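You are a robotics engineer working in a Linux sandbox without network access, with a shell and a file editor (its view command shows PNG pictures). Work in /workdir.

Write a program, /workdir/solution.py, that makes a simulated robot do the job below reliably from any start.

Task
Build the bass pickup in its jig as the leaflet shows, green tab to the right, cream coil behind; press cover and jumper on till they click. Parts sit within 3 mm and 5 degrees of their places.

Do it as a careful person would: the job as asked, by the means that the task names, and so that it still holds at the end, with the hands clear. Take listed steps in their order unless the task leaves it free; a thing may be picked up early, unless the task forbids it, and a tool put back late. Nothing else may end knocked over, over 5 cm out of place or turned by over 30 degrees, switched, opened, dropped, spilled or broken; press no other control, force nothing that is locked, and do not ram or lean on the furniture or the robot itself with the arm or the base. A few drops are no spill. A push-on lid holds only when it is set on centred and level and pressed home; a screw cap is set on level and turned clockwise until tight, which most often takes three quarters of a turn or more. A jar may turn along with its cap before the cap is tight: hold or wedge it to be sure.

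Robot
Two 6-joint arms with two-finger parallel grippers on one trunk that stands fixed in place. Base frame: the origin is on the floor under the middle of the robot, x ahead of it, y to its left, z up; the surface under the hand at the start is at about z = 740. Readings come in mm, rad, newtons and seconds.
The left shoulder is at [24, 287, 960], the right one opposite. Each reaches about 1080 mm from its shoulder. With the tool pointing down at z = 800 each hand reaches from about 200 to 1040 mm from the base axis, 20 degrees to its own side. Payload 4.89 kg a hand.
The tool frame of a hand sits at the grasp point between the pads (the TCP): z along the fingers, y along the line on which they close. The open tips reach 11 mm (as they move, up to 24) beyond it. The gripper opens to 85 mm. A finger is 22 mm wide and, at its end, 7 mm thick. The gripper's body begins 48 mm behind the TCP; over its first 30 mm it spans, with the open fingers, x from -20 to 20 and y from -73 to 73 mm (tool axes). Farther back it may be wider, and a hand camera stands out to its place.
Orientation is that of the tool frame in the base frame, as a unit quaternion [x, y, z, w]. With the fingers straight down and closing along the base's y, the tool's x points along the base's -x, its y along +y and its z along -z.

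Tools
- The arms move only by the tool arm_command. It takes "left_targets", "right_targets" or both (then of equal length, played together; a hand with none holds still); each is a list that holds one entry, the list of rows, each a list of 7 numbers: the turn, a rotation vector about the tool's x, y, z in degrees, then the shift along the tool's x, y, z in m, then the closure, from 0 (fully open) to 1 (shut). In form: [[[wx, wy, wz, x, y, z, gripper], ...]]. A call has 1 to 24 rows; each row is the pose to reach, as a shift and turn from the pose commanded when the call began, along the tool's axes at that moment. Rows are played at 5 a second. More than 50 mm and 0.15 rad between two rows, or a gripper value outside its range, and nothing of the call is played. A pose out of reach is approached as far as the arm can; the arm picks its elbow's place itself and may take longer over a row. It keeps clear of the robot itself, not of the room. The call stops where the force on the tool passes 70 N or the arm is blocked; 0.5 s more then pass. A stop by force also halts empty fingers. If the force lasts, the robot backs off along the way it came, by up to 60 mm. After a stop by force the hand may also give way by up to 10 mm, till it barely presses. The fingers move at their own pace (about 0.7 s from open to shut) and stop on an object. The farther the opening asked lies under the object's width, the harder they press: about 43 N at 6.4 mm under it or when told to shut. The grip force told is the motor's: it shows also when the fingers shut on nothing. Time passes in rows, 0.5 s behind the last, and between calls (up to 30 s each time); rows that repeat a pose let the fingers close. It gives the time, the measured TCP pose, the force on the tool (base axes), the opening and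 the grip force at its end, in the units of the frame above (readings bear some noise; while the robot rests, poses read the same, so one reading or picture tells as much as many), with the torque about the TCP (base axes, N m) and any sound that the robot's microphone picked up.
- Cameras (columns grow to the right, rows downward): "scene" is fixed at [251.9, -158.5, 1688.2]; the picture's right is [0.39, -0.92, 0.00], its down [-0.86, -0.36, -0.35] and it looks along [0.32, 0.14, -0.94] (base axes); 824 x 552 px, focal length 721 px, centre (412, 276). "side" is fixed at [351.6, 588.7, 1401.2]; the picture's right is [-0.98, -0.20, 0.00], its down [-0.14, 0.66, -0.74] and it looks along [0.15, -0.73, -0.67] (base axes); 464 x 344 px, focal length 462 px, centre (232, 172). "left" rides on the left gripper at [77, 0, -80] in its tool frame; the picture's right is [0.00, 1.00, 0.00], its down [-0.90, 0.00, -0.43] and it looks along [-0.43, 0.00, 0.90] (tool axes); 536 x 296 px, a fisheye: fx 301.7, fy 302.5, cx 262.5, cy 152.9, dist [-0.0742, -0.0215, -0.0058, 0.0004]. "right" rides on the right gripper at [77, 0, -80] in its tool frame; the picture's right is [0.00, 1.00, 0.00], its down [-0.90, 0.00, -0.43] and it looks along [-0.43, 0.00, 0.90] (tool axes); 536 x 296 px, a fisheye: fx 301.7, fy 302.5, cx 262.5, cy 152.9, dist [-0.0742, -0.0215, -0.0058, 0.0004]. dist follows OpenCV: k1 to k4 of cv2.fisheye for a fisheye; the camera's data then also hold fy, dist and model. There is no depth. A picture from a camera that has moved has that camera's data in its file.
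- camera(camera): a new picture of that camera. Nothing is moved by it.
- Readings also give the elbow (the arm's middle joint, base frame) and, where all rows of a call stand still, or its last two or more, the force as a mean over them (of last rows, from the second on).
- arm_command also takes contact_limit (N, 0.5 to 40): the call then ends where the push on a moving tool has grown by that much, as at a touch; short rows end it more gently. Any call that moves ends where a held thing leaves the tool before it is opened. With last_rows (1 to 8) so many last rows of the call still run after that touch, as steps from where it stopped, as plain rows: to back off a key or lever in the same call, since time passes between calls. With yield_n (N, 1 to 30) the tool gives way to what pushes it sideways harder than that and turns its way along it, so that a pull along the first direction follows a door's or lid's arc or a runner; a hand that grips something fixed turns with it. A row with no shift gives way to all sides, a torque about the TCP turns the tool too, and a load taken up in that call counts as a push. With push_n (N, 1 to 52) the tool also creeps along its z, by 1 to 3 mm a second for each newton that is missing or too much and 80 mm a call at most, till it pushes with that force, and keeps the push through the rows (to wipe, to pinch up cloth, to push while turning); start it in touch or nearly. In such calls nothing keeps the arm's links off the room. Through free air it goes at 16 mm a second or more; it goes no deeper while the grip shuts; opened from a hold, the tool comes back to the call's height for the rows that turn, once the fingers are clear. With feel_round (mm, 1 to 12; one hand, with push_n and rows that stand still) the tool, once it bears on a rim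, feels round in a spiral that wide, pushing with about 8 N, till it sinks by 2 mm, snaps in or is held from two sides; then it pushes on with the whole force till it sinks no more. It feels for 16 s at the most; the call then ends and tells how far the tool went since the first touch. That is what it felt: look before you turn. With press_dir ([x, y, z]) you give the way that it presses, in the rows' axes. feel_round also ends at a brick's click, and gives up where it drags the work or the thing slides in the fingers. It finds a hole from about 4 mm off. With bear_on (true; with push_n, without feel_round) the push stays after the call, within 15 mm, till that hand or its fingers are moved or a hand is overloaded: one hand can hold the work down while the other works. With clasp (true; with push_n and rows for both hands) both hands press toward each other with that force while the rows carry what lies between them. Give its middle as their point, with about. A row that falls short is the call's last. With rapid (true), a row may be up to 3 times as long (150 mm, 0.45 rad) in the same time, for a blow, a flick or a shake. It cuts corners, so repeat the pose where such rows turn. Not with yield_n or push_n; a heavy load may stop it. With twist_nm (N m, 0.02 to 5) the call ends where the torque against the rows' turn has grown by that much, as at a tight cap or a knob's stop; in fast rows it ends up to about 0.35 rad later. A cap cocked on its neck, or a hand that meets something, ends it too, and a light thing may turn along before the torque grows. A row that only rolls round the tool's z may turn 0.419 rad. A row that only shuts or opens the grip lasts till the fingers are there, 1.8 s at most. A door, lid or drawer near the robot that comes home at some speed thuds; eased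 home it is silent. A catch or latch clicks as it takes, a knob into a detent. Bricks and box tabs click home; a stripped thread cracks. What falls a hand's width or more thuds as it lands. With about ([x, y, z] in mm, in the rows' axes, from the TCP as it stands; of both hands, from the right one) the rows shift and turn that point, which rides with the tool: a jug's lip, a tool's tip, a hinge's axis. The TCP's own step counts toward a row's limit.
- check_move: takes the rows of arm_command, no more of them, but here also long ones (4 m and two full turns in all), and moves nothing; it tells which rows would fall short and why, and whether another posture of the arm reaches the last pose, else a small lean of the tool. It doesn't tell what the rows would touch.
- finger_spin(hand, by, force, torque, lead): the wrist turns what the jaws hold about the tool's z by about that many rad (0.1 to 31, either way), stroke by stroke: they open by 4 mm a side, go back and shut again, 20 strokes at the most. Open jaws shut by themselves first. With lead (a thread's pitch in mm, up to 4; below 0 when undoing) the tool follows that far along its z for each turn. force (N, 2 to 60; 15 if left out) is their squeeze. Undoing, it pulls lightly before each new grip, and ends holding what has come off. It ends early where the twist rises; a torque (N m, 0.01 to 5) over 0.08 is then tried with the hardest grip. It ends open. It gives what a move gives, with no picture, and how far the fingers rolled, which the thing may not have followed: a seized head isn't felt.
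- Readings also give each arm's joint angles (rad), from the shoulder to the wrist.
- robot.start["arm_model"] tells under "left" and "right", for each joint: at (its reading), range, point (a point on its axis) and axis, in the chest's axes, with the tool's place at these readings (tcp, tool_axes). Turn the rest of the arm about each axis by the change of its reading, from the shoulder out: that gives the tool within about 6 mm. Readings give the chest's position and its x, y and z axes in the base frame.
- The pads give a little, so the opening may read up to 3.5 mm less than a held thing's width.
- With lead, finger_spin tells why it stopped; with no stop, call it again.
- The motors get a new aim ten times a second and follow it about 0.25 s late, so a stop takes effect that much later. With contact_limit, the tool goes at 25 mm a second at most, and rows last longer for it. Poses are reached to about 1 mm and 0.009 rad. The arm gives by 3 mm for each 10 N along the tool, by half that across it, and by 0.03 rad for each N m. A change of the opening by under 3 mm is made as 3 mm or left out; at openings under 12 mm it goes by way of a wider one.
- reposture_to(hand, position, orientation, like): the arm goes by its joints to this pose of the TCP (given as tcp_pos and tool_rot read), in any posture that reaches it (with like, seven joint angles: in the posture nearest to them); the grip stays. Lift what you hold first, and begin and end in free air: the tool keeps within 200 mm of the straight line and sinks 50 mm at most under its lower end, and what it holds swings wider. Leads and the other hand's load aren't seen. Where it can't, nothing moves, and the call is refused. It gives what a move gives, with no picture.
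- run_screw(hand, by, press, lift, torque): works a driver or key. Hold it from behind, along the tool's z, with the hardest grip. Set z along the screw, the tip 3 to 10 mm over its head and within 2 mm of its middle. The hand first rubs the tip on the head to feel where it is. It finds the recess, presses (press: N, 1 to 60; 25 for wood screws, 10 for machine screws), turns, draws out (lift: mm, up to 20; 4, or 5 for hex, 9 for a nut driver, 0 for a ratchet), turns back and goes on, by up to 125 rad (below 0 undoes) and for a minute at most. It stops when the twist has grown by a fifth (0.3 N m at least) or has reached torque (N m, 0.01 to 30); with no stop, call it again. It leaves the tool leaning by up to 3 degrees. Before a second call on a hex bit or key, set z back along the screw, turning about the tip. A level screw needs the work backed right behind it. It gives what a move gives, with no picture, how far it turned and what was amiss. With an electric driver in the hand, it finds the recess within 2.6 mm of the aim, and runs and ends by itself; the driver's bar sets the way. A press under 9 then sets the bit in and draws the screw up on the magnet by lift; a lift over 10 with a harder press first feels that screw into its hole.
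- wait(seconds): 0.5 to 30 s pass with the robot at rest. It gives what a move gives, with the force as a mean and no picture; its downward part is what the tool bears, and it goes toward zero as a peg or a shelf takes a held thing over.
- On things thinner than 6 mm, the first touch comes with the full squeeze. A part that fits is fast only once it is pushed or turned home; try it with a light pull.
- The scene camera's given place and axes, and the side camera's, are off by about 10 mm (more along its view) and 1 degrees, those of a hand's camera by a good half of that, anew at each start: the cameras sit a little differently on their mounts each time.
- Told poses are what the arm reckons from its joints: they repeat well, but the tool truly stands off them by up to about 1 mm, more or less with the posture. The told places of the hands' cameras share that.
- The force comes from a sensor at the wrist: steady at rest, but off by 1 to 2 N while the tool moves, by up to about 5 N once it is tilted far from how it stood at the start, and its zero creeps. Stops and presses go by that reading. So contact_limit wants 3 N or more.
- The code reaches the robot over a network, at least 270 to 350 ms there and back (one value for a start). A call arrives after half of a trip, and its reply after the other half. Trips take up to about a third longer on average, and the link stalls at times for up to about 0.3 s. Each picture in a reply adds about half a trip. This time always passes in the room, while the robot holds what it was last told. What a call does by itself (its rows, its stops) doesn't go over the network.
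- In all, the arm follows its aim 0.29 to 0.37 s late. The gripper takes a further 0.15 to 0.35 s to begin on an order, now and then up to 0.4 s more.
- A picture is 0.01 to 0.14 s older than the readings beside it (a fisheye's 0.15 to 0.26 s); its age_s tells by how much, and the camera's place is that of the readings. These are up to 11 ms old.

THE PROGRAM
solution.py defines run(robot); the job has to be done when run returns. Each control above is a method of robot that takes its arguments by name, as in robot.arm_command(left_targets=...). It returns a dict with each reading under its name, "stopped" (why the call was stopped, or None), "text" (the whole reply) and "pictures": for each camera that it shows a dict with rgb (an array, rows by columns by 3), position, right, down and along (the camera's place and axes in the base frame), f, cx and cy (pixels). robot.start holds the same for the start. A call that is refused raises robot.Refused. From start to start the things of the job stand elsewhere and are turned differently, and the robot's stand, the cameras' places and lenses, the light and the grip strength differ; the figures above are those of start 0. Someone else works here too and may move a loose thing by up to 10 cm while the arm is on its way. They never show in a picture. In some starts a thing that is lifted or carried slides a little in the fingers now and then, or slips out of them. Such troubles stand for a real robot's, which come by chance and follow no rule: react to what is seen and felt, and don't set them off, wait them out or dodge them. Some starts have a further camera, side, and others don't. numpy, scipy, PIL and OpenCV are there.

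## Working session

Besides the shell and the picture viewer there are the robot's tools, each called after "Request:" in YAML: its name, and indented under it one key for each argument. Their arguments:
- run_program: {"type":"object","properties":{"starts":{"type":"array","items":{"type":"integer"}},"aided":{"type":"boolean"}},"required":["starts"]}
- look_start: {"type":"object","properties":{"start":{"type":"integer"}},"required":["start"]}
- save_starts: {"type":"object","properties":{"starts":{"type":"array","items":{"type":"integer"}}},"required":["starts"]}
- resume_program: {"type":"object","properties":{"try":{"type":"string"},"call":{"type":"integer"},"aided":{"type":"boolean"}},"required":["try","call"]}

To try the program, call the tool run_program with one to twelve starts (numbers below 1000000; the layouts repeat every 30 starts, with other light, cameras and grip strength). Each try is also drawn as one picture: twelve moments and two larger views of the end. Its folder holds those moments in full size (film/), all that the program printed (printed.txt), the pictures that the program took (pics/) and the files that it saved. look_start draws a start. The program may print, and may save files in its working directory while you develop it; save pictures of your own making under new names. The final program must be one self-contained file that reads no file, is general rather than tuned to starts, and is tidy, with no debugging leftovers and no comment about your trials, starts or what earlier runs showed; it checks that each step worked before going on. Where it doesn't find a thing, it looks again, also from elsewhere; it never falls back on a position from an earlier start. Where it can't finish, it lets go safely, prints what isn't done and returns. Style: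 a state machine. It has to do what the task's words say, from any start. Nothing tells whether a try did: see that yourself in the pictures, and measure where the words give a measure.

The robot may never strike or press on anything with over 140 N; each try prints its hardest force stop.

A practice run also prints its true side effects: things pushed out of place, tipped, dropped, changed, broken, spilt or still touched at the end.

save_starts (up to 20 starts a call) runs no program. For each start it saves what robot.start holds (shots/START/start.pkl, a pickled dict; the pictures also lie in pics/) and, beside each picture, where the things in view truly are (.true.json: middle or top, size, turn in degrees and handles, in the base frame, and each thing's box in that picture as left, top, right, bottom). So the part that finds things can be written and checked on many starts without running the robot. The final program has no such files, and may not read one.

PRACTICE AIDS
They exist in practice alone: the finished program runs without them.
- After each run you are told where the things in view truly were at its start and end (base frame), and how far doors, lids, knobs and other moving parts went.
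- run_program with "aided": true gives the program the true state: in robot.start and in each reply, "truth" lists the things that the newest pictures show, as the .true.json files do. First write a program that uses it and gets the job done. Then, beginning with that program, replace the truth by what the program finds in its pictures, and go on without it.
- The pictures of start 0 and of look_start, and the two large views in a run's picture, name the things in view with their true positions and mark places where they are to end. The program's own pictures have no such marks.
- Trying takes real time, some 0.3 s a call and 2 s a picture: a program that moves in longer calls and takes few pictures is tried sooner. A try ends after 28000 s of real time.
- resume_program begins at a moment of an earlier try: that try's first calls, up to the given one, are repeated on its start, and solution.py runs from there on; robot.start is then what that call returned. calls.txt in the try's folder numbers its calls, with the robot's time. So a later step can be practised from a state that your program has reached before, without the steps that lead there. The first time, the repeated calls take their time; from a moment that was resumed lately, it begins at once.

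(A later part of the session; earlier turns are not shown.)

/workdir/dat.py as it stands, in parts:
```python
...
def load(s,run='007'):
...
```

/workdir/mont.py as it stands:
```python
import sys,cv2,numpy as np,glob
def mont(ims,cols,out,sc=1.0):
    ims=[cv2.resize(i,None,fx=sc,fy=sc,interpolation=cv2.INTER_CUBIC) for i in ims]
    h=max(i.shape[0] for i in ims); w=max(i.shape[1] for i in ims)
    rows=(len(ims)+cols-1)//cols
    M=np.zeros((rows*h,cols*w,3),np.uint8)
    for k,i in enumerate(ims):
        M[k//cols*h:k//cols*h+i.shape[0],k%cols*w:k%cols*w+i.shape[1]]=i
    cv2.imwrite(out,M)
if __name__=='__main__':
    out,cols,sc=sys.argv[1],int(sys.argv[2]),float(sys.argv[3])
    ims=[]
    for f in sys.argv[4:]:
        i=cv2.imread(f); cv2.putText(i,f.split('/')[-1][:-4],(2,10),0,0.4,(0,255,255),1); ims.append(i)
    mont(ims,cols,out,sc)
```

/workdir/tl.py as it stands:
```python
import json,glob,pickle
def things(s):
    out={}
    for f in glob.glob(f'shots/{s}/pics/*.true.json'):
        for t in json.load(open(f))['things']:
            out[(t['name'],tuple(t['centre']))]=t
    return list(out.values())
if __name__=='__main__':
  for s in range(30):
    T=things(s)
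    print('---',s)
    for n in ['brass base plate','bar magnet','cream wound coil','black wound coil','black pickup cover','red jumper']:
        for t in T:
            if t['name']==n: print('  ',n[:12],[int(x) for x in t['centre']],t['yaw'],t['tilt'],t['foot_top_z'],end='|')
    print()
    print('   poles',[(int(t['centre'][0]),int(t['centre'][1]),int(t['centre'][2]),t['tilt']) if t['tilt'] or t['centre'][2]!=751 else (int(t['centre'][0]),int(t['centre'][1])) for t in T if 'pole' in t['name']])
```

```bash
cd /workdir && cat src/50_jig.py src/60_kinds.py src/70_search.py
```

```text
# ---------------------------------------------------------------- finding the jig

STOP_MIDDLES = np.array([(48.0 * sx, 25.0 * sy, 3.0) for sx, sy in CORNERS])


def spot_jig(view, height):
    """The jig's rough pose and the pixels of its four red corner stops, if the view shows them."""
    pixels = np.array([pixel for pixel, _ in view.blobs(view.colours[..., RED], 25)]).reshape(-1, 2)
    spots = view.on_level(pixels, height + 3)[:, :2] @ (1, 1j)
    pattern = STOP_MIDDLES[:, :2] @ (1, 1j)
    best, least = None, 4.0
    for a, b in itertools.permutations(spots, 2):
        middle, twist = (a + b) / 2, (a - b) / (pattern[0] - pattern[2])
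        gaps = np.abs(middle + twist * pattern[:, None] - spots)
        if 0.8 < abs(twist) < 1.25 and -twist.imag > abs(twist.real) and gaps.min(1).max() < least:
            least = gaps.min(1).max()
            best = frame((middle.real, middle.imag, height), rot("z", np.angle(twist, deg=True))), pixels[gaps.argmin(1)]
    return best


def calibrate(views, height, height_spread):
    """The camera's offset on its mount and the jig's pose, from views of the empty jig."""
    spotted = [(view, found) for view in views if (found := spot_jig(view, height))]
    require(len(spotted) >= 5, "the jig's corner stops are not all in view")
    guess = spotted[0][1][0]
    spreads = np.array([50, 50, height_spread, 0.03, 0.03, 10, 20, 20, 30, 2, 2, 2])

    def misses(numbers):
        stops = apply(guess @ nudge(numbers), STOP_MIDDLES)
        return np.r_[np.ravel([view.remount(numbers[6:]).project(stops) - pixels for view, (_, pixels) in spotted]),
                     numbers / spreads]

    numbers = least_squares(misses, np.zeros(12), loss="soft_l1").x
    for reach in (5, 3, 3):
        edges = [Edges(view.remount(numbers[6:]), JIG, guess @ nudge(numbers), reach) for view in views]

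        def displacements(trial):
            for e in edges:
                e.view.remount(trial[6:])
            return np.concatenate([e.displacement(guess @ nudge(trial)) for e in edges])

        numbers, matched = align(edges, displacements, spreads, numbers, reach)
    require(matched.mean() > 0.5, "the views of the jig do not agree")
    return numbers[6:], guess @ nudge(numbers)




# ---------------------------------------------------------------- the things to find and the steps

@dataclass
class Mark:
    """A patch of one colour as seen from above, weighed by itself and against the band around it."""
    colour: int
    half_size: tuple
    middle: tuple = (0, 0)
    radius: float = 0.0
    weight: float = 1.0
    contrast: float = 1.0


@dataclass(eq=False)
class Grip:
    """The width between the pads and the tool's pose on the part."""
    width: float
    tool: np.ndarray


@dataclass(eq=False)
class Kind:
    """One kind of thing as it rests on the bench. It looks the same after a turn by its period."""
    name: str
    model: list
    top: float
    marks: list
    grips: list = ()
    period: float = 180.0
    may_tilt: bool = False
    upright: "Kind" = None

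    def when_upright(self):
        return self.upright or self


@dataclass(eq=False)
class Thing:
    kind: Kind
    pose: np.ndarray
    quality: float = 0.0

    def solids(self):
        return moved(self.kind.model, self.pose)

    def overlaps(self, other):
        """Whether the middle of either lies within the outline of the other, seen from above."""
        return any(a.kind.model[0].clearance(np.r_[difference(a.pose, b.pose)[:2], a.kind.model[0].middle[2]]) < 3
                   for a, b in ((self, other), (other, self)))


def grips(width, height, offsets, yaw=0.0):
    return [Grip(width, turn("z", yaw) @ pinch(width, offset, height)) for offset in offsets]


ALONG_A_BAR = (0, -7, 7, -14, 14, -21, 21)
ROUND = 15.0

BASE_PLATE = Kind(
    "base plate", PLATE, 5,
    [Mark(GREEN, (10, 11), (60, 0), weight=0.4, contrast=0.15), Mark(BRASS, (34, 22), weight=0.2, contrast=0)]
    + [Mark(BLACK, (5, 21), (42 * s, 0), weight=0.2, contrast=0.1) for s in (-1, 1)],
    grips(25, 9.5, [PIN_X]) + grips(25, 9.5, [PIN_X], 180), period=360, may_tilt=True)
BAR_MAGNET = Kind("bar magnet", MAGNET, 5, [Mark(GREY, (42, 6))], grips(12, 0.5, ALONG_A_BAR))
BLACK_COIL = Kind("black coil", coil(BLACK), 12, [Mark(BLACK, (46, 10.5), radius=6)], grips(21, 4, ALONG_A_BAR))
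CREAM_COIL = Kind("cream coil", coil(CREAM), 12, [Mark(CREAM, (46, 10.5), radius=6)], grips(21, 6, ALONG_A_BAR))
STANDING_POLE = Kind("pole piece", POLE, 22, [Mark(STEEL, (4.2, 4.2), radius=4.2)],
                     grips(9, 12.5, (0, -4, 4)) + grips(9, 16, (0, -4, 4)), period=ROUND)
PICKUP_COVER = Kind("cover", COVER, 20, [Mark(BLACK, (50, 25), radius=3)],
                    grips(50, 6, ALONG_A_BAR + (-30, 30)) + grips(50, 12, ALONG_A_BAR + (-30, 30)))
STANDING_JUMPER = Kind("jumper", JUMPER, 16, [Mark(RED, (6, 7.5))], grips(15, 6, [-4]))
POLE_ON_SIDE = Kind("lying pole piece", LYING_POLE, 7, [Mark(STEEL, (11, 3))],
                    grips(9, 1, (0, -6, 6)) + grips(22, 1, (0, -5, 5), 90), upright=STANDING_POLE)
JUMPER_ON_SIDE = Kind("lying jumper", LYING_JUMPER, 12, [Mark(RED, (8, 7.5))],
                      grips(15, 3, (0, -4, 4, -8, 8)) + grips(16, 3, (0, -4, 4, -8, 8), 90), upright=STANDING_JUMPER)
SOUGHT_KINDS = (BASE_PLATE, BAR_MAGNET, BLACK_COIL, CREAM_COIL, STANDING_POLE, POLE_ON_SIDE, PICKUP_COVER,
                JUMPER_ON_SIDE)

STANDING_LEAFLET = Kind(
    "leaflet", LEAFLET, 2,
    [Mark(WHITE, (208, 3), (0, 4), weight=0.35, contrast=0), Mark(WOOD, (208, 4), (0, -5), weight=0.35, contrast=0)]
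    + [Mark(colour, (5, 3), (x * s, 4), weight=0.075, contrast=0)
       for colour, x in ((WHITE, 204), (WOOD, 217)) for s in (-1, 1)])
POLE_RACK = Kind("rack", RACK, 11, [Mark(WOOD, (4.5, 4.5), (x, 0), 4.5, -1 / 8, -1 / 8) for x in range(-147, 148, 42)])
PARTS_TRAY = Kind("tray", TRAY, 4, [Mark(SLATE, (46, 55), weight=2), Mark(WOOD, (46, 55), weight=-0.5, contrast=0)])


@dataclass(eq=False)
class Step:
    """One part of the leaflet. Heights count from the part's seat."""
    kind: Kind
    seat: np.ndarray
    entry: float            # where the part begins to go into or onto its guide
    release: float          # where the fingers let go of it
    press: Grip             # where the finger tips then bear on it
    play: float = 1.3       # how far short of the release it may come to a stop
    clicks: bool = False
    guide: "Step" = None


def leaflet_steps():
    def on_top(height, opening=0, x=0):
        return Grip(opening, pinch(opening, x, height))

    coils = [Step(kind, shift(0, y, COIL_SEAT), 17, release, on_top(COIL_HEIGHT))
             for kind, y, release in ((BLACK_COIL, -ROW_Y, 0), (CREAM_COIL, ROW_Y, 7))]
    poles = [Step(STANDING_POLE, shift(x, row.seat[1, 3], PLATE_TOP), 17, 5.5, on_top(POLE_LENGTH), guide=row)
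             for row in coils for x in POLE_XS]
    return [Step(BASE_PLATE, np.eye(4), 5.5, 0, on_top(PLATE_TOP), 1.8),
            Step(BAR_MAGNET, shift(z=PLATE_TOP), 5, 0, on_top(5)), *coils, *poles,
            Step(PICKUP_COVER, shift(z=PLATE_TOP), 22, 0, on_top(20, 36), 3, clicks=True),
            Step(STANDING_JUMPER, shift(60, 0, PLATE_TOP), 8, 0, on_top(16, x=-4), 3, clicks=True)]


# ---------------------------------------------------------------- searching the bench

# Heights over the bench of all that a part may rest on: the bench, the tray, its rails or the rack, the jig.
SUPPORTS = np.array([0.0, 4.0, 11.0, BOARD_HEIGHT])
CELL = 1.5


class BenchMap:
    """The colours of the bench from above, blended from many views; sharp for all that lies at the height asked."""

    def __init__(self, views, jig, hidden=()):
        self.views, self.bench = views, jig @ shift(z=-BOARD_HEIGHT)
        self.cells = np.stack(np.meshgrid(np.arange(-330, 330, CELL), np.arange(-270, 200, CELL)), -1)
        self.weights = [self._weights(view, list(hidden)) for view in views]
        self.layers = {}
        self.area = self._bench_area()

    @staticmethod
    def _weights(view, hidden):
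        """How much each pixel counts: more the more steeply it looks down, nothing where the bench is hidden."""
        pixels = np.stack(np.meshgrid(*(np.arange(1, size, 3) for size in view.size)), -1)
        rays = view.rays(pixels)
        free = np.isinf(cast(view.fingers + hidden, view.origin, rays.reshape(-1, 3))[0]).reshape(rays.shape[:2])
        free = cv2.erode((free & view.shows(pixels)).astype(np.uint8), np.ones((3, 3)))
        weights = free * np.clip(-rays[..., 2] - 0.6, 0, 1) ** 2
        return cv2.resize(weights.astype(np.float32), tuple(map(int, view.size)))

    def _bench_area(self):
        """The cells within the outline of the wooden top."""
        wood = cv2.erode((self.layer(WOOD, 0) > 0.5).astype(np.uint8), np.ones((13, 13)))
        area = np.zeros_like(wood)
        if wood.any():
            cv2.fillConvexPoly(area, cv2.convexHull(cv2.findNonZero(wood)), 1)
        return cv2.dilate(area, np.ones((19, 19)))

    def layer(self, colour, height):
        if (colour, height) not in self.layers:
            coarse = self.cells[::8, ::8]
            points = apply(self.bench, np.dstack([coarse, np.full(coarse.shape[:2], height)]))
            rows, columns = np.indices(self.cells.shape[:2], np.float32) / 8
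            total = np.zeros(self.cells.shape[:2] + (2,), np.float32)
            for view, weights in zip(self.views, self.weights):
                pixels = cv2.remap(view.project(points).astype(np.float32), columns, rows, cv2.INTER_LINEAR)
                weighted = np.dstack([view.colours[..., colour] * weights, weights])
                total += cv2.remap(weighted, pixels, None, cv2.INTER_LINEAR)
            self.layers[colour, height] = total[..., 0] / (total[..., 1] + 1e-3)
        return self.layers[colour, height]

    @staticmethod
    def _templates(marks, degrees):
        span = int(max(np.hypot(*np.add(np.abs(mark.middle), mark.half_size)) for mark in marks) / CELL) + 5
        places = np.stack(np.meshgrid(*[np.arange(-span, span + 1) * CELL] * 2), -1) @ rot("z", degrees)[:2, :2]
        templates = {}
        for mark in marks:
            beyond = np.abs(places - mark.middle) - mark.half_size + mark.radius
            outside = np.linalg.norm(np.maximum(beyond, 0), axis=-1) + np.minimum(beyond.max(-1), 0) - mark.radius
            patch, band = np.clip(0.5 - outside / CELL, 0, 1), np.clip(2.2 - np.abs(outside - 4) / CELL, 0, 1)
            template = mark.weight * patch / patch.sum() - mark.contrast * band / band.sum()
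            templates[mark.colour] = templates.get(mark.colour, 0) + template.astype(np.float32)
        return templates

    def sightings(self, kind, headings, supports, most, least_score):
        """The places where the map looks most like that kind of thing, the best first."""
        scores, choices = np.zeros(self.cells.shape[:2]), np.zeros(self.cells.shape)
        for degrees in headings:
            templates = self._templates(kind.marks, degrees)
            for support in supports:
                score = self.area * sum(cv2.filter2D(self.layer(colour, support + kind.top), -1, template)
                                        for colour, template in templates.items())
                choices[score > scores] = degrees, support
                scores = np.maximum(scores, score)
        found = []
        while len(found) < most and scores.max() > least_score:
            peak = np.unravel_index(scores.argmax(), scores.shape)
            degrees, support = choices[peak]
            found.append(Thing(kind, self.bench @ shift(*self.cells[peak], support) @ turn("z", degrees), scores[peak]))
            scores[np.linalg.norm(self.cells - self.cells[peak], axis=-1) < max(12, 0.6 * kind.model[0].radius)] = 0
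        return found

    def best_views(self, thing, count):
        middle = apply(thing.pose, (0, 0, thing.kind.top))
        merits = [sample(weights, np.clip(view.project(middle), 0, view.size)[None, None])[0, 0]
                  for view, weights in zip(self.views, self.weights)]
        return [self.views[k] for k in np.argsort(merits)[::-1][:count] if merits[k] > 0.002]


def refine(thing, views, supports, reach):
    """The thing at the pose that the views show; its quality is the share of its edges that is seen."""
    kind = thing.kind
    spin = 0.01 if kind.period == ROUND else 6
    lean = 8 if kind.may_tilt else 0.02
    pose, match = fit(kind.model, thing.pose, views, (4, 4, 5, lean, lean, spin), reach)
    if kind.may_tilt:
        pose, match = fit(kind.model, pose, views, (4, 4, 5, lean, lean, spin), reach)
    miss = min(np.subtract(supports, pose[2, 3]), key=abs)
    if tilt(pose) < 2.5 and abs(miss) < (2 if len(supports) > 1 else 6):
        level = frame(pose[:3, 3] + (0, 0, miss), rot("z", heading(pose)))
        pose, match = fit(kind.model, level, views, (2, 2, 0.1, 0.02, 0.02, spin), 4)
    return Thing(kind, pose, match)


def find_fixtures(views, jig):
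    """The leaflet, the rack and the tray, as far as they are seen."""
    bench = BenchMap(views, jig)
    return [thing for kind in (STANDING_LEAFLET, POLE_RACK, PARTS_TRAY)
            for thing in bench.sightings(kind, np.arange(-6, 6.1, 1), [0], 1, 0.3)]


def find_parts(views, jig, wanted, hidden):
    """The loose parts, with the poles last and the surest first. wanted lists the kind of each part that is to be found."""
    bench = BenchMap(views, jig, hidden)
    candidates = []
    for kind in SOUGHT_KINDS:
        if kind.when_upright() in wanted:
            headings = [0] if kind.period == ROUND else np.arange(0, kind.period, 7.5)
            for sighting in bench.sightings(kind, headings, SUPPORTS, 6 + wanted.count(kind), 0.3):
                if seen_in := bench.best_views(sighting, 4):
                    thing = refine(sighting, seen_in, bench.bench[2, 3] + SUPPORTS, 6)
                    candidates.append(Thing(kind, thing.pose, thing.quality * sighting.quality))
    found, wanted = [], list(wanted)
    for thing in sorted(candidates, key=lambda c: (c.kind.when_upright() is STANDING_POLE, -c.quality)):
        if thing.quality > 0.15 and thing.kind.when_upright() in wanted and not any(map(thing.overlaps, found)):
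            found.append(thing)
            wanted.remove(thing.kind.when_upright())
    return found
```

```bash
cd /workdir && cat src/80_job.py
```

```text
# ---------------------------------------------------------------- the jumper's holes

def hole_contrast(view, pose):
    """How much darker the lying jumper's +x face is where its two holes would be."""
    across, up = np.meshgrid(np.arange(-7, 7.01, 0.25), np.arange(2, 10.01, 0.25))
    face = np.log(sample(view.rgb[..., 0], view.project(apply(pose, np.dstack([across * 0 + 8, across, up])))) + 12)
    dips = cv2.GaussianBlur(face, (0, 0), 7) - cv2.GaussianBlur(face, (0, 0), 2.5)
    return max(dips[row, column - 12] + dips[row, column + 12] for row in range(11, 22) for column in range(25, 32)) / 2


# ---------------------------------------------------------------- the job

PICK_LEAN = 55.0
SPARE_OPENING = 7.0
MOST_SETBACKS = 5


def hand_solids(opening, tool):
    return moved(fingers(opening) + HAND_BODY, tool)


def leaning_grasp(kind):
    """How a lying part is stood on its +x end: the width, the tool's poses before and after, and its hold."""
    half_length, width = kind.upright.top / 2, kind.upright.grips[0].width
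    before = pinch(width, half_length - 8.4, 9.7, 180, PICK_LEAN)
    thickness = 2 * kind.upright.model[0].rings[0][:, 0].max()
    hold = inverse(before) @ shift(half_length, 0, thickness / 2) @ turn("y", -90)
    return width, before, inverse(hold), hold


def face_viewpoint(pose):
    """The tool pose for a close, low look at the lying jumper's +x face."""
    return pose @ raised(viewpoint(np.array([8, 0, 6.0]), 65, 180, PICK_LEAN - 90), 24)


class Job:
    """The state machine. Each state is a method that returns the next state."""

    def __init__(self, robot):
        self.hands = [Hand(robot, side) for side in ("left", "right")]
        self.hand = None
        self.steps, self.built = leaflet_steps(), []
        self.bench_height = robot.start["chest position"][2] - 220.0
        self.fixtures, self.loose, self.blocked = [], [], []
        self.part = self.grip = self.hold = self.home = None
        self.surveys = self.setbacks = 0

    # ---- what is where

    def assembly(self, steps=None):
        return [solid for step in (self.built if steps is None else steps)
                for solid in moved(step.kind.model, step.seat)]

    def obstacles(self):
        """All that the hand has to keep off, but for the part in work."""
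        jig = self.hand.jig
        things = [thing for thing in self.fixtures + self.loose if thing is not self.part]
        beyond_the_bench = box((-600, -345), (-300, 300), (-15, 90), HIDDEN)
        return ([solid for thing in things for solid in thing.solids()]
                + moved(JIG + BOARD + self.assembly() + [beyond_the_bench], jig))

    def supports(self, thing):
        """The heights of all that the thing may rest on where it lies."""
        ground = moved(BOARD, self.hand.jig) + [solid for fixture in self.fixtures for solid in fixture.solids()]
        return [self.hand.jig[2, 3] - BOARD_HEIGHT] + [
            solid.rings[1][0, 2] for solid in ground
            if solid.clearance(np.r_[thing.pose[:2, 3], solid.middle[2]]) < thing.kind.model[0].radius]

    def hand_toward(self, y):
        return self.hands[0 if y > 0 else 1]

    def clear_spot(self, solids):
        """A pose on the bench in front of the jig, near the robot's midline, with room for these solids."""
        bench, obstacles = self.hand.jig @ shift(z=-BOARD_HEIGHT), self.obstacles()
        places = sorted(itertools.product(range(-100, 221, 20), (-115, -100, -85)),
                        key=lambda place: np.hypot(apply(bench, (*place, 0))[1], place[1] + 100))
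        best, most = None, -np.inf
        for place in places:
            room = gap(moved(solids, bench @ shift(*place)), obstacles, 6)
            if room > most:
                best, most = bench @ shift(*place), room
            if most >= 6:
                break
        return best

    # ---- moving

    def use(self, hand):
        if self.hand not in (None, hand):
            self.travel(self.hand.rest)
        self.hand = hand

    def travel(self, goal):
        farthest = self.hand.jig[0, 3] + 45 if self.hand.jig is not None else np.inf
        self.hand.travel(goal, self.bench_height + 95, farthest)

    def holding(self):
        return self.hold is not None and self.hand.opening > 5

    def close_on(self, width, tool):
        """Comes down along the fingers onto the tool pose, and grips."""
        hand = self.hand
        hand.go(tool @ shift(z=-20), tool, pace=4, contact_limit=6)
        if distance(hand.pose, tool) > 2.5:
            self.blocked.append(tool)
            raise Setback(f"the fingers met something on their way to the {self.part.kind.name}")
        hand.set_opening(0)
        require(abs(hand.opening - width) < 2.5, f"the fingers did not get the {self.part.kind.name}")

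    def let_go(self, lift):
        hand = self.hand
        hand.set_opening(hand.opening + 6)
        self.hold = None
        hand.withdraw(lift)

    def put_down(self, spot):
        """Sets the held part on the bench at that spot, either way round."""
        pose = min((spot, spot @ turn("z", 180)), key=lambda pose: abs(self.hand.roll(pose @ inverse(self.hold))))
        tool = pose @ inverse(self.hold)
        self.travel(raised(tool, 20))
        require(self.holding(), f"the {self.part.kind.name} slipped out")
        self.hand.go(raised(tool, -2), pace=2, contact_limit=4)
        self.let_go(30)
        self.part.pose = pose

    # ---- states: getting ready

    def start(self):
        for hand in self.hands:
            hand.reach(hand.rest)
        return self.calibrate

    def calibrate(self):
        """Measures a camera's place on its hand by the empty jig, and the jig's height by touch."""
        self.use(next(hand for hand in self.hands if hand.jig is None))
        hand, height = self.hand, self.bench_height + BOARD_HEIGHT
        hand.aim_opening(FULL_OPENING)
        for place in ((620, 30), (520, 30), (620, 170), (620, -110), (720, 30)):
            self.travel(viewpoint(np.array([*place, height]), 330))
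            if spotted := spot_jig(hand.look(), height):
                break
        require(spotted, "the jig is not in view")
        views = []
        for yaw, offset, span in ((90, 20, 190), (90, -10, 270), (0, -30, 200), (0, 30, 190), (-90, 20, 190),
                                  (-90, -10, 270)):
            yaw = yaw * hand.sign + self.setbacks % 3 * 7
            self.travel(viewpoint(spotted[0][:3, 3] + rot("z", yaw) @ (offset, 0, 0), span, yaw))
            views.append(hand.look())
        hand.mount, jig = calibrate(views, height, 3)
        hand.aim_opening(17)
        touch = frame(jig[:3, 3]) @ pinch(17, 0, 0, -90 * hand.sign)
        hand.reach(raised(touch, 12))
        require(not hand.go(raised(touch, -8), pace=1.5, contact_limit=4), "the jig's board was not felt")
        height = hand.pose[2, 3] - tip_length(hand.opening)
        hand.reach(raised(touch, 30))
        require(abs(height - jig[2, 3]) < 6, "something lies on the jig")
        hand.mount, hand.jig = calibrate(views, height, 0.02)
        self.bench_height = height - BOARD_HEIGHT
        return self.calibrate if any(hand.jig is None for hand in self.hands) else self.survey

    def survey(self):
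        """Looks over the whole bench, each time from other places, and lists what lies there."""
        views, aside = [], ((0, 0), (30, 30), (-30, -20))[self.surveys % 3]
        for hand in sorted(self.hands, key=lambda other: other is not self.hand):
            self.use(hand)
            hand.aim_opening(FULL_OPENING)
            for x, y in ((75, 0), (225, 0), (225, -100), (75, -100), (75, -200), (225, -200)):
                self.travel(viewpoint(apply(hand.jig, (aside[0] - x * hand.sign, aside[1] + y, 256)), 0, 0, 5))
                views.append(hand.look())
        self.surveys += 1
        jig = self.hand.jig
        self.fixtures = self.fixtures or find_fixtures(views, jig)
        hidden = [solid for thing in self.fixtures if thing.kind is STANDING_LEAFLET for solid in thing.solids()]
        hidden += moved(JIG + self.assembly(), jig)
        self.loose = find_parts(views, jig, [step.kind for step in self.steps], hidden)
        return self.choose

    # ---- states: fetching a part

    def choose(self):
        """Picks the part for the next step, and the hand for it."""
        if not self.steps:
            return self.finish
        kind = self.steps[0].kind
        parts = [thing for thing in self.loose if thing.kind.when_upright() is kind]
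        require(parts, f"no {kind.name} is in view")

        parts.sort(key=lambda thing: (thing.kind is not kind, self.hand_toward(thing.pose[1, 3]) is not self.hand))
        for least_room, side, self.part in itertools.product((2, 0), (1, -1), parts):
            hand = self.hand_toward(side * self.part.pose[1, 3])
            if self.plan_grip(hand) > least_room:
                self.use(hand)
                return self.approach
        raise Setback(f"there is no room to grip the {kind.name}")

    def plan_grip(self, hand, keep_roll=None):
        """Chooses the grip that has the most room around it, and tells that room."""
        part = self.part
        obstacles = [solid for solid in self.obstacles() if solid.clearance(part.pose[:3, 3]) < 200]
        best, room_of_best, most = None, -np.inf, -np.inf
        for degrees, (rank, grip) in itertools.product(np.arange(0, 360, part.kind.period), enumerate(part.kind.grips)):
            pose = part.pose @ turn("z", degrees)
            tool = pose @ grip.tool
            if hand.can_reach(tool) and not any(distance(tool, b) < 4 and angle(tool, b) < 20 for b in self.blocked):
                room = gap(hand_solids(grip.width + SPARE_OPENING, tool), obstacles, 5)
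                roll = hand.roll(tool) - (-90 * hand.sign if keep_roll is None else keep_roll)
                merit = room - 0.1 * rank - abs(roll) / (300 if keep_roll is None else 30)
                if merit > most:
                    best, room_of_best, most = (pose, grip), room, merit
        if best:
            part.pose, self.grip = best
        return room_of_best

    def look_closely(self, tool):
        """Finds the part anew from over its grip and from aside of that."""
        hand, part, obstacles = self.hand, self.part, self.obstacles()
        hover = raised(tool, max(30, self.bench_height + 72 - tool[2, 3]))
        aside = max((raised(hover, 35) @ shift(*way) for way in ((-50, 0), (-20, 45), (-20, -45), (20, 0))),
                    key=lambda pose: gap(hand_solids(hand.opening, pose), obstacles, 10))
        self.travel(aside)
        views = [hand.look()]
        hand.reach(hover)
        views.append(hand.look())
        guesses = [part]
        if part.kind.when_upright() is STANDING_JUMPER:
            guesses = [Thing(kind, part.pose @ turn("z", degrees))
                       for kind in (JUMPER_ON_SIDE, STANDING_JUMPER) for degrees in (0, 90)]
        found = max((refine(guess, views, self.supports(guess), 9) for guess in guesses),
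                    key=lambda thing: thing.quality)
        require(found.quality > 0.35, f"the {part.kind.name} is no longer at its place")
        part.kind, part.pose = found.kind, found.pose

    def approach(self):
        self.hand.aim_opening(self.grip.width + 14)
        self.look_closely(self.part.pose @ self.grip.tool)
        require(self.plan_grip(self.hand, self.hand.roll(self.hand.aim)) > -0.5,
                f"there is no room to grip the {self.part.kind.name}")
        return self.grasp

    def grasp(self):
        hand, tool = self.hand, self.part.pose @ self.grip.tool
        hand.aim_opening(self.grip.width + SPARE_OPENING)
        over = raised(tool, hand.aim[2, 3] - tool[2, 3])
        if angle(over, hand.aim) > 25:
            self.travel(over)
        hand.reach(over)
        self.close_on(self.grip.width, tool)
        x, _, z = difference(hand.pose, tool)[:3]
        self.hold = shift(x, 0, z) @ inverse(self.grip.tool)
        return self.lay_down if self.part.kind.upright else self.line_up

    # ---- states: standing a lying part up

    def lay_down(self):
        """Lays the part on a clear spot, pointing to the left or the right."""
        hand, kind = self.hand, self.part.kind
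        width, before, after, _ = leaning_grasp(kind)
        needs = hand_solids(width + SPARE_OPENING, before) + hand_solids(width + SPARE_OPENING, after)
        spot = self.clear_spot(needs + moved(needs, turn("z", 180)))
        self.put_down(spot)
        self.part.pose = spot @ turn("z", 180 if spot[1, 3] + 40 * hand.sign > 0 else 0)
        return self.find_holes if kind is JUMPER_ON_SIDE else self.stand_up

    def find_holes(self):
        """Looks at both ends of the lying jumper for the one with the holes."""
        hand, part = self.hand, self.part
        hand.aim_opening(FULL_OPENING)
        views = []
        for degrees in (0, 180):
            self.travel(face_viewpoint(part.pose @ turn("z", degrees)))
            views.append(hand.look())
        found = refine(part, views, self.supports(part), 12)
        require(found.quality > 0.35, "the jumper is no longer at its place")
        ends = [found.pose, found.pose @ turn("z", 180)]
        contrasts = [hole_contrast(view, end) for view, end in zip(views, ends)]
        print("holes", contrasts)
        part.pose = ends[np.argmax(contrasts)]
        return self.stand_up

    def stand_up(self):
        """Grips the lying part with the hand leaning one way, and leans it the other way to stand the part up.

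        The fingers first point to their arm's own side, which keeps the wrist high and over the bench.
        """
        self.use(self.hand_toward(self.part.pose[1, 0]))
        hand, part = self.hand, self.part
        width, before, _, hold = leaning_grasp(part.kind)
        hand.aim_opening(width + 14)
        self.travel(raised(part.pose @ before, 30))
        view = hand.look()
        part.pose, match = fit(part.kind.model, part.pose, [view], (4, 4, 0.1, 0.02, 0.02, 8), 12)
        require(match > 0.3, f"the {part.kind.name} is no longer at its place")
        hand.reach(part.pose @ before @ shift(z=-30))
        self.close_on(width, part.pose @ before)
        self.hold, part.kind = hold, part.kind.upright
        tool = part.pose @ inverse(hold)
        hand.reach(raised(hand.aim, 25), raised(tool, 25), raised(tool, 10))
        require(self.holding(), f"the {part.kind.name} slipped out")
        hand.go(raised(tool, -3), pace=1.5, contact_limit=4)
        self.let_go(35)
        return self.choose

    # ---- states: fitting a part

    def check_hold(self, view):
        """Measures how the part sits in the fingers."""
        kind, guess = self.part.kind, view.tool @ self.hold
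        require(self.holding(), f"the {kind.name} slipped out")
        spin = 0.01 if kind.period == ROUND else 0.5
        pose, match = fit(kind.model, guess, [view], (2, 0.4, 0.2, 0.3, 0.2, spin), 8)
        free = fit(kind.model, guess, [view], (4, 0.4, 4, 1, 5, spin), 14)
        print("hold", difference(guess, pose), match, difference(guess, free[0]), free[1])
        if kind is STANDING_POLE and match < 0.55:
            return  # a pole's bright top does not stand out against every ground
        require(match > 0.35 and distance(guess, pose) < 2.5, f"the {kind.name} has slid in the fingers")
        self.hold = inverse(view.tool) @ pose

    def measure_stack(self, view, guides, hidden):
        """The plate's pose as these fitted parts show it, or the jig's while it is empty."""
        jig = self.hand.jig
        hidden = hidden + moved(self.assembly([step for step in self.built if step not in guides]), jig)
        if guides:
            hidden += moved(JIG, jig)
        pose, match = fit(self.assembly(guides) or JIG, jig, [view], (0.6, 0.6, 0.1, 0.02, 0.02, 0.4), 4, hidden)
        print("stack", difference(jig, pose), match)
        return pose if match > 0.3 else jig

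    def line_up(self):
        """Carries the part over its seat, and finds by sight the tool pose at which it is home."""
        hand, step, model = self.hand, self.steps[0], self.part.kind.model
        around = moved(self.assembly() + JIG, hand.jig)

        def merit(seat):
            tool = raised(hand.jig @ seat @ inverse(self.hold), step.release)
            return gap(hand_solids(self.grip.width + 6, tool), around, 1.5), -abs(hand.roll(tool))

        seat = max([step.seat] + [step.seat @ turn("z", 180)] * (step.kind.period < 360), key=merit)
        self.travel(raised(hand.jig @ seat @ inverse(self.hold), step.entry + 20))
        self.check_hold(hand.look())
        hand.reach(raised(hand.jig @ seat @ inverse(self.hold), step.entry + 6))
        view = hand.look()
        self.check_hold(view)
        guides = [step.guide] if step.guide else self.built
        self.home = self.measure_stack(view, guides, moved(model, view.tool @ self.hold, HIDDEN)) @ seat @ inverse(self.hold)
        return self.insert

    def insert(self):
        """Lowers the part; where it catches on an edge, feels round for the way in."""
        hand, step = self.hand, self.steps[0]

        def shortfall():
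            return hand.pose[2, 3] - self.home[2, 3] - step.release

        hand.clicked = False
        hand.reach(raised(self.home, step.entry + 4))
        hand.reach(raised(self.home, step.entry + 2))
        print("over", difference(self.home, hand.pose))
        hand.go(raised(self.home, step.release or -1.5), pace=2, contact_limit=8)
        print("down", shortfall(), difference(self.home, hand.pose), hand.force, hand.reply[hand.side + "_moment"], hand.reply["stopped"])
        for radius in (2, 4):
            if shortfall() > step.play:
                hand.push(10, feel_round=radius)
                print("felt", shortfall(), difference(self.home, hand.pose), hand.force, hand.reply["stopped"])
        require(shortfall() <= step.play, f"the {step.kind.name} does not go onto its seat")
        self.home = hand.pose
        self.let_go(22)
        return self.press

    def press(self):
        """Presses the part home with the finger tips, and feels that it is at its height."""
        hand, step = self.hand, self.steps[0]
        tool = min((hand.jig @ step.seat @ turn("z", degrees) @ step.press.tool for degrees in (0, 180)),
                   key=lambda pose: angle(pose, hand.aim))

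        def height():
            return hand.pose[2, 3] - tool[2, 3]

        hand.set_opening(step.press.width)
        hand.reach(raised(tool, hand.aim[2, 3] - tool[2, 3]))
        hand.go(raised(tool, -4), pace=2, contact_limit=5)
        print("touch", height(), hand.force, hand.clicked)
        for force in (15, 25, 35, 45, 52) * step.clicks:
            if not hand.clicked:
                hand.push(force)
                print("push", force, height(), hand.force, hand.clicked)
        reached = height()
        hand.withdraw(22)
        require(reached > -2.5, f"the {step.kind.name} is not on its seat")
        if reached > 1.5 or step.clicks and not hand.clicked:
            return self.take_back
        self.built.append(self.steps.pop(0))
        self.loose.remove(self.part)
        self.setbacks, self.blocked = 0, []
        return self.choose

    def take_back(self):
        """Grips a part that has not gone home again, so that it can be fitted anew."""
        hand = self.hand
        hand.set_opening(self.grip.width + SPARE_OPENING)
        hand.reach(raised(self.home, hand.aim[2, 3] - self.home[2, 3]))
        self.close_on(self.grip.width, self.home)
        self.hold = inverse(self.grip.tool)
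        raise Setback(f"the {self.part.kind.name} does not go home")

    # ---- states: the end, and setbacks

    def finish(self):
        self.hand.aim_opening(FULL_OPENING)
        self.travel(viewpoint(apply(self.hand.jig, (0, 0, 20)), 160, -90 * self.hand.sign))
        self.hand.look()
        self.use(None)
        print("The pickup is built.")

    def recover(self):
        """Gets the hand free and clear; a part that it still holds is set down."""
        hand = self.hand
        hand.withdraw(30)
        if set_down := self.holding():
            needs = self.part.kind.model + hand_solids(hand.opening + 6, inverse(self.hold))
            self.put_down(self.clear_spot(needs + moved(needs, turn("z", 180))))
        self.hold = None
        if self.setbacks >= MOST_SETBACKS:
            return self.give_up
        if set_down:
            return self.choose
        return self.survey if all(hand.jig is not None for hand in self.hands) else self.calibrate

    def give_up(self):
        self.use(None)
        print("Not done:", ", ".join(step.kind.name for step in self.steps))


def run(robot):
    job = Job(robot)
    state = job.start
    while state:
        try:
            state = state()
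        except (Setback, robot.Refused) as trouble:
            print("Setback:", trouble)
            job.setbacks += 1
            state = job.recover if job.setbacks < MOST_SETBACKS + 2 else None
```

```bash
cd /workdir && cat dev.py off.py sh.sh sb.py rs.py t16.py t12.py mk.sh; ls runs | tail -40
```

```text
import pickle,os,base64
np.set_printoptions(suppress=True,precision=2,linewidth=170)
def P(T): return np.r_[T[:3,3],heading(T),tilt(T)]
LOG=[]; STATES=[]
RESUME=None
#RESUME#
_look=Hand.look
def look(self):
    import sys
    v=_look(self); got=self.robot.last
    p=dict(got['pictures'][self.side]); p['rgb']=cv2.imencode('.png',p['rgb'])[1]
    f=sys._getframe(1); tags=[]
    while f and len(tags)<3: tags.append(f.f_code.co_name); f=f.f_back
    j=JOB[0]
    LOG.append(dict(tags=tags,side=self.side,pic=p,tool=v.tool,opening=self.opening,mount=self.mount,jig=self.jig,truth=got.get('truth'),
        kind=j.part and j.part.kind.name,pose=j.part and j.part.pose,hold=j.hold,built=len(j.built)))
    print('   look',len(LOG)-1)
    return v
Hand.look=look
JOB=[]
class Counting:
    def __init__(s,robot): s.r=robot; s.n=0; s.start=robot.start; s.Refused=robot.Refused; s.last=robot.start
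    def __getattr__(s,name):
        def call(**k):
            s.n+=1; s.last=getattr(s.r,name)(**k)
            for l in s.last['text'].split('\n'):
                if 'sound' in l.lower() or 'heard' in l.lower(): print('   ~',l)
            return s.last
        return call
KINDS={k.name:k for k in list(globals().values()) if isinstance(k,Kind)}
def snap(j):
    th=lambda t:(t.kind.name,t.pose,t.quality)
    return dict(hands=[{k:v for k,v in h.__dict__.items() if k not in('robot','reply')} for h in j.hands],hand=j.hand and j.hands.index(j.hand),
      built=len(j.built),bench=j.bench_height,fixtures=[th(t) for t in j.fixtures],loose=[th(t) for t in j.loose],
      part=j.loose.index(j.part) if j.part in j.loose else None,grip=j.grip and (j.grip.width,j.grip.tool),hold=j.hold,home=j.home,surveys=j.surveys)
def restore(robot,d):
    r=Counting(robot)
    hs=[]
    for x in d['hands']:
        h=Hand.__new__(Hand); h.__dict__.update(x); h.robot=r; h.reply=robot.start; hs.append(h)
    g=globals(); H=g['Hand']; it=iter(hs); g['Hand']=lambda *a: next(it)
    r.start=dict(robot.start); r.start.setdefault('chest position',[0,0,960])
    j=_Job(r); g['Hand']=H
    th=lambda t:Thing(KINDS[t[0]],t[1],t[2])
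    j.hand=None if d['hand'] is None else j.hands[d['hand']]; j.built,j.steps=j.steps[:d['built']],j.steps[d['built']:]
    j.bench_height=d['bench']; j.fixtures=[th(t) for t in d['fixtures']]; j.loose=[th(t) for t in d['loose']]
    j.part=None if d['part'] is None else j.loose[d['part']]; j.grip=d['grip'] and Grip(*d['grip']); j.hold=d['hold']; j.home=d['home']; j.surveys=d['surveys']
    r.n=d['calls']
    return j
_Job=Job
STATE_NAMES='start calibrate survey choose approach grasp lay_down find_holes stand_up line_up insert press take_back inspect finish recover give_up'.split()
def _wrap(name):
    f=getattr(_Job,name)
    def g(self):
        r=self.hands[0].robot
        print('--',name,self.part and self.part.kind.name,self.hand and self.hand.side,'call',r.n,'t',int(r.last.get('clock',0)))
        STATES.append(dict(snap(self),state=name,calls=r.n))
        return f(self)
    setattr(_Job,name,g)
for _n in STATE_NAMES:
    if hasattr(_Job,_n): _wrap(_n)
def Job(robot):
    if RESUME:
        d=pickle.loads(base64.b64decode(RESUME)); j=restore(robot,d); j.start=getattr(j,d['state'])
    else: j=_Job(Counting(robot))
    JOB.append(j); return j
_run=run
def run(robot):
    import builtins,io,traceback
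    out=io.StringIO(); pr=builtins.print
    def p(*a): pr(*[f'{x:.2f}' if isinstance(x,(float,np.floating)) else x for x in a],file=out)
    globals()['print']=p
    try: _run(robot)
    except Exception: out.write(traceback.format_exc())
    finally:
        pickle.dump(LOG,open('log.pkl','wb')); pickle.dump(STATES,open('states.pkl','wb')); open('dev.txt','w').write(out.getvalue())
        pr('\n'.join([l[:110] for l in out.getvalue().split('\n') if l.startswith(('Setback','The ','Not ','Trace')) or 'Error' in l][-8:]))
import lib
exec(compile(open('dev.py').read(),'dev.py','exec'),lib.__dict__)
lib.Hand.look=lib._look
from logs import *
class R: start={'chest position':[0,0,960]}; Refused=Exception
def states(run): return pickle.load(open(f'runs/{run}/states.pkl','rb'))
def job(run,pick):
    S=states(run)
    d=[x for x in S if x['calls']==pick][0] if pick>=0 else S[pick]
    return restore(R,d)
grep -v '^   look\|^-- \(choose\|grasp\|insert\|press\|calib\)\|^\(left\|right\)_\|^chest\|^clock\|^$' runs/$1/dev.txt | sed 's/stopped in row/@/; s/; the commanded pose.*//; s/the force on the tool changed by as much as was asked/F/' | cut -c1-${2:-170}
import sys,re
for run in sys.argv[1:]:
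    T=[l.rstrip() for l in open(f'runs/{run}/dev.txt')]; seen=set()
    for i,l in enumerate(T):
        if l.startswith(('Setback','Trace')) and l not in seen:
            seen.add(l); a=i
            while a>0 and not T[a].startswith(('-- approach','-- choose')): a-=1
            print('=====',run)
            out=[re.sub(r'; the commanded.*|stopped in row| hand\)|the force on the tool changed.*','',re.sub(r' +',' ',x))[:170] for x in T[a:i+1]]
            print(' | '.join(x for x in out if not x.startswith(('-- grasp','-- insert','over','-- press'))))
import sys,pickle,base64,os
os.system('sh mk.sh')
S=pickle.load(open(sys.argv[1]+'/states.pkl','rb'))
d=[x for x in S if x['calls']==int(sys.argv[2]) and (len(sys.argv)<4 or x['state']==sys.argv[3])][0]
s=open('solution.py').read().replace('#RESUME#','RESUME=%r'%base64.b64encode(pickle.dumps(d)))
open('solution.py','w').write(s); print(d['state'],d['calls'])
from logs import *
L=loadlog(sys.argv[1]); prev={}
for i,o in enumerate(L):
    for t in o['truth'] or []:
        if t['name']==sys.argv[2]:
            r=(tuple(t['centre']),t['yaw'],t['tilt'])
            if r!=prev: print(i,o['tags'][:2],o['kind'],r,P(o['tool']))
            prev=r
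from logs import *
for f in sys.argv[1:]:
    s=int(f.split('start')[1]); L=loadlog(f); S=[o for o in L if 'survey' in o['tags'] or 'scan' in o['tags']][:12]; V=[mk(o) for o in S]; J=S[0]['jig']
    t0=time.time(); F=find_fixtures(V,J)
    print('==',s,*[f'{t.kind.name} {P(inverse(J)@t.pose)[[0,1,3]].round().astype(int)} {t.quality:.2f}' for t in F])
    hidden=[x for t in F if t.kind is STANDING_LEAFLET for x in t.solids()]+moved(JIG,J)
    R=find_parts(V,J,[x.kind for x in leaflet_steps()]+[STANDING_POLE]*2,hidden); T=things(s%30)
    o=[]
    for t in R:
        e=judge(t,T); o.append(f'{t.kind.name[:5]} {t.quality:.2f}'+(f' FALSE{(inverse(J)@t.pose)[:3,3].round().astype(int)}' if e is None else f' z{e[2]:.1f}' if abs(e[2])>1.6 else ''))
    print('  ',sum(judge(t,T) is not None for t in R),', '.join(o),round(time.time()-t0))
cd /workdir && cat src/*.py dev.py > solution.py && python -c "import solution"
004_start12
005_start12
006_start12
007_start0
007_start1
007_start11
007_start2
007_start24
007_start8
008_start16
009_start16
010_start17
010_start19
010_start25
010_start26
010_start27
010_start28
010_start29
010_start4
011_start16
012_start16
013_start16
013_start3
014_start16
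015_start11
015_start25
015_start26
015_start3
016_start0
016_start1
016_start10
016_start11
016_start13
016_start17
016_start19
016_start2
016_start24
016_start4
016_start6
016_start8
```

```bash
cd /workdir && python sb.py 016_start4 016_start10 016_start13 | cut -c1-700; ls shots | head -40; cat lib.py logs.py
```

```text
===== 016_start4
-- approach lying jumper right call 331 t 686 |  look 78 |  look 79 | -- line_up jumper right call 339 t 704 | Setback: the right hand did not get where it was sent ( 5 (right: the held thing left the tool
===== 016_start4
-- approach lying jumper right call 367 t 756 |  look 92 |  look 93 | Setback: there is no room to grip the jumper
===== 016_start10
-- choose None left call 62 t 0 | Setback: there is no room to grip the base plate
===== 016_start13
-- approach bar magnet right call 84 t 182 |  look 30 |  look 31 | Setback: the fingers did not get the bar magnet
===== 016_start13
-- approach cover left call 377 t 758 |  look 102 |  look 103 | Setback: the fingers met something on their way to the cover
===== 016_start13
-- choose cover left call 432 t 861 | Setback: there is no room to grip the jumper
0
1
10
11
12
13
14
15
16
17
18
19
2
20
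21
22
23
24
25
26
27
28
29
3
4
5
6
7
8
9
import glob,pickle,sys,time,json
for _f in sorted(glob.glob('/workdir/src/*.py')): exec(compile(open(_f).read(),_f,'exec'))
np.set_printoptions(suppress=True,precision=2,linewidth=170)
from mont import mont
COL={ANY:(0,0,0),WOOD:(120,90,60),RED:(255,0,0),GREEN:(0,255,0),BRASS:(255,220,0),BLACK:(20,20,20),GREY:(0,0,0),STEEL:(0,255,255),CREAM:(255,200,220),COPPER:(255,110,0),SLATE:(60,60,255),WHITE:(255,255,255),HOLE:(0,0,0),HIDDEN:(0,0,0)}
def classim(v): return (v.colours@np.array([COL[k] for k in range(HIDDEN+1)],np.float32)).astype(np.uint8)
def draw(v,model,pose,sc=4,others=(),pad=12,crop=True,im=None):
    e=Edges(v,model,pose,3,others)
    base=(255*(np.clip(v.rgb,0,255)/255)**0.75).astype(np.uint8)
    if im is None: im=cv2.resize(base,None,fx=sc,fy=sc,interpolation=cv2.INTER_CUBIC)
    m=(e.strengths*np.exp(-(e.offsets/1.5)**2)).max(1) if len(e.points) else []
    for p,w in zip(e.pixels,m):
        q=((p+0.5)*sc-0.5).round().astype(int); im[q[1]:q[1]+2,q[0]:q[0]+2]=(0,255,0) if w>0.4 else (255,0,255)
    if crop:
        px=v.project(np.vstack([s.points for s in moved(model,pose)]))
        a=np.clip(px.min(0)-pad,0,v.size-20).astype(int)*sc; b=np.clip(px.max(0)+pad,20,v.size).astype(int)*sc
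        im=im[a[1]:b[1],a[0]:b[0]]
    return im
def save(ims,cols,out,sc=1): mont([i[...,::-1] if i.ndim==3 else np.dstack([i]*3) for i in ims],cols,out,sc)
def P(T): return np.r_[T[:3,3],heading(T),tilt(T)]
from lib import *
from tl import things
NAME={'base plate':'brass base plate','bar magnet':'bar magnet','black coil':'black wound coil','cream coil':'cream wound coil','pole piece':'steel pole piece','lying pole piece':'steel pole piece','cover':'black pickup cover','jumper':'red jumper','lying jumper':'red jumper'}
def loadlog(f): return pickle.load(open(f'{f}/log.pkl','rb'))
def mk(o):
    p=dict(o['pic']); p['rgb']=cv2.imdecode(p['rgb'],1)
    v=View(p,o['mount']); v.tool=o['tool']; v.fingers=moved(fingers(o['opening']),v.tool); v.raw=p['rgb']; return v
def judge(th,T):
    best=None
    for t in T:
        if t['name']!=NAME[th.kind.name] or (t['tilt']==90)!=('lying' in th.kind.name): continue
        c=apply(th.pose,(10,0,12.5)) if th.kind is BASE_PLATE else apply(th.pose,(0,0,(t['foot_top_z'][1]-t['foot_top_z'][0])/2))
        d=c-t['centre']; a=(heading(th.pose)-t['yaw']+th.kind.period/2)%th.kind.period-th.kind.period/2
        if th.kind.period==ROUND: a=0
        if np.linalg.norm(d[:2])<4: best=np.r_[d,a,tilt(th.pose)-t['tilt']%90]
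    return best
```

Request:
look_start:
  start: 13

```text
clock: 0.0
left_tcp_pos: [532.4, 174.9, 1033.6]
left_tool_rot: [0.0, 1.0, 0.0, 0.0]
left_ft_force: [0.0, 0.0, 0.0]
left_moment: [0.0, 0.0, 0.0]
left_gripper_width: 85.3
left_grip_force: 0.0
left_joint angles: [0.223, 0.089, 0.0, 1.759, 1.848, 1.571, 0.223]
left_elbow: [95.9, 405.2, 1383.1]
right_tcp_pos: [569.3, -254.7, 1081.0]
right_tool_rot: [0.0, 1.0, -0.001, 0.0]
right_ft_force: [0.0, 0.0, 0.0]
right_moment: [0.0, 0.0, 0.0]
right_gripper_width: 85.3
right_grip_force: 0.0
right_joint angles: [0.061, 0.073, 0.0, 1.653, 1.726, 1.573, 0.061]
right_elbow: [90.9, -411.2, 1384.0]
chest position: [0.0, -0.2, 960.0]
chest axes: [[1.0, 0.0, 0.0], [0.0, 1.0, 0.0], [0.0, 0.0, 1.0]]
pictures: runs/017_start13/pics/000_scene.png, runs/017_start13/pics/000_right.png, runs/017_start13/pics/000_left.png, runs/017_start13/pics/000_side.png
```

View /workdir/runs/017_start13/pics/000_scene.png

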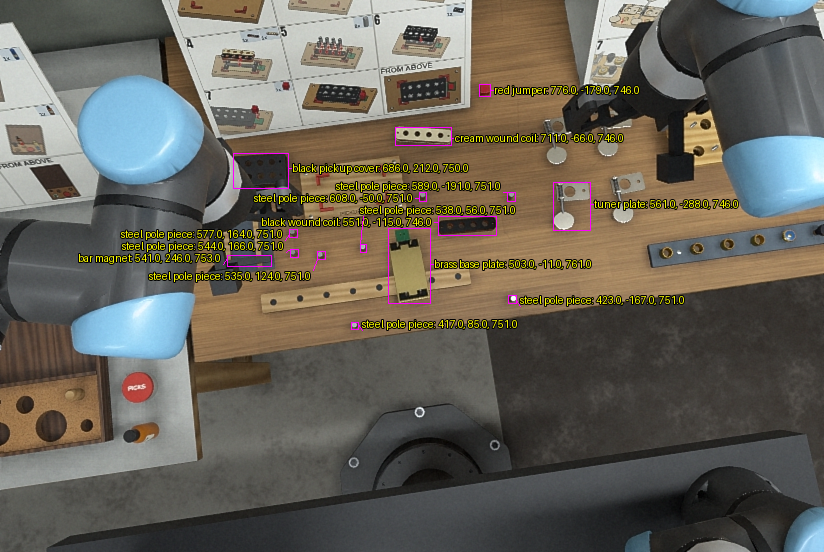

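```bash
cd /workdir && cat tl.py; python - <<'E'
from tl import things
import numpy as np
for s in range(30):
    T=things(s)
    j=[t for t in T if 'jig' in t['name']]
    j=j[0]['centre'] if j else None
    out=[]
    for t in T:
        if any(k in t['name'] for k in('jumper','plate','magnet','cover','coil')) or ('pole piece' in t['name'] and t['tilt']>5):
            u,v=-(t['centre'][1]-j[1]),t['centre'][0]-j[0]
            out.append(f"{t['name'].split()[-1][:4]}({u:.0f},{v:.0f},{t['yaw']:.0f},{t['tilt']:.0f})")
    print(s,j[:2],' '.join(out))
E
```

```text
import json,glob,pickle
def things(s):
    out={}
    for f in glob.glob(f'shots/{s}/pics/*.true.json'):
        for t in json.load(open(f))['things']:
            out[(t['name'],tuple(t['centre']))]=t
    return list(out.values())
if __name__=='__main__':
  for s in range(30):
    T=things(s)
    print('---',s)
    for n in ['brass base plate','bar magnet','cream wound coil','black wound coil','black pickup cover','red jumper']:
        for t in T:
            if t['name']==n: print('  ',n[:12],[int(x) for x in t['centre']],t['yaw'],t['tilt'],t['foot_top_z'],end='|')
    print()
    print('   poles',[(int(t['centre'][0]),int(t['centre'][1]),int(t['centre'][2]),t['tilt']) if t['tilt'] or t['centre'][2]!=751 else (int(t['centre'][0]),int(t['centre'][1])) for t in T if 'pole' in t['name']])Traceback (most recent call last):
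  File "<stdin>", line 10, in <module>
TypeError: 'NoneType' object is not subscriptable
```

```bash
cd /workdir && python - <<'E'
from tl import things
print(sorted({t['name'] for s in range(30) for t in things(s)}))
print([t for t in things(13) if 'jumper' in t['name']])
import json,glob
d=json.load(open(glob.glob('shots/13/pics/*scene.true.json')[0]))
print({k:v for k,v in d.items() if k!='things'})
E
sh sh.sh 016_start4 | tail -32
```

```text
['bar magnet', 'black paste jar', 'black pickup cover', 'black wound coil', 'blue wax stick', 'brass base plate', 'care kit leaflet', 'cream wound coil', 'pickup leaflet', 'red jumper', 'steel pole piece', 'tuner plate', 'white polish bottle']
[{'name': 'red jumper', 'centre': [776.0, -179.0, 746.0], 'size': [12.0, 15.0, 16.0], 'yaw': -93.0, 'tilt': 90, 'foot_top_z': [740.0, 752.0], 'box': [68, 211, 78, 223]}]
{'time_s': 0.0}
-- approach cover left call 309 t 642
-- line_up cover left call 316 t 655
hold [ 0.9  -0.29 -0.05 -0.09 -0.26  0.23] 0.74 [ 1.   -0.29 -0.13 -0.17 -0.43  0.21] 0.74
hold [ 0.24  0.   -0.25 -0.05 -0.03 -0.09] 0.74 [ 0.3  -0.   -0.32 -0.07 -0.09 -0.09] 0.75
stack [ 1.01 -0.46  0.01 -0.   -0.    0.15] 0.71
over [  0.26  -0.04 -24.17  -0.11   0.08  -0.02]
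down 0.47 [-0.28  0.3  -0.47 -0.03 -0.17  0.06] [-1.   0.5  3.9] [-0.11, -0.06, 0.01] None
touch 0.52 [-0.8  0.1  2.3] False
   ~ heard: snap
push 15 -0.88 [-2.6  1.7 14.2] True
-- approach lying jumper right call 331 t 686
-- line_up jumper right call 339 t 704
Setback: the right hand did not get where it was sent (@ 5 (right hand): the held thing left the tool
-- recover jumper right call 340 t 705
-- survey jumper right call 341 t 707
-- approach lying jumper right call 367 t 756
Setback: there is no room to grip the jumper
-- recover jumper right call 371 t 0
-- survey jumper right call 372 t 765
-- approach lying jumper right call 398 t 810
Setback: there is no room to grip the jumper
-- recover jumper right call 402 t 0
-- survey jumper right call 403 t 819
-- approach lying jumper right call 429 t 864
Setback: there is no room to grip the jumper
-- recover jumper right call 433 t 0
-- survey jumper right call 434 t 873
-- approach lying jumper right call 460 t 920
Setback: there is no room to grip the jumper
-- recover jumper right call 464 t 0
-- give_up jumper right call 465 t 929
Not done: jumper
```

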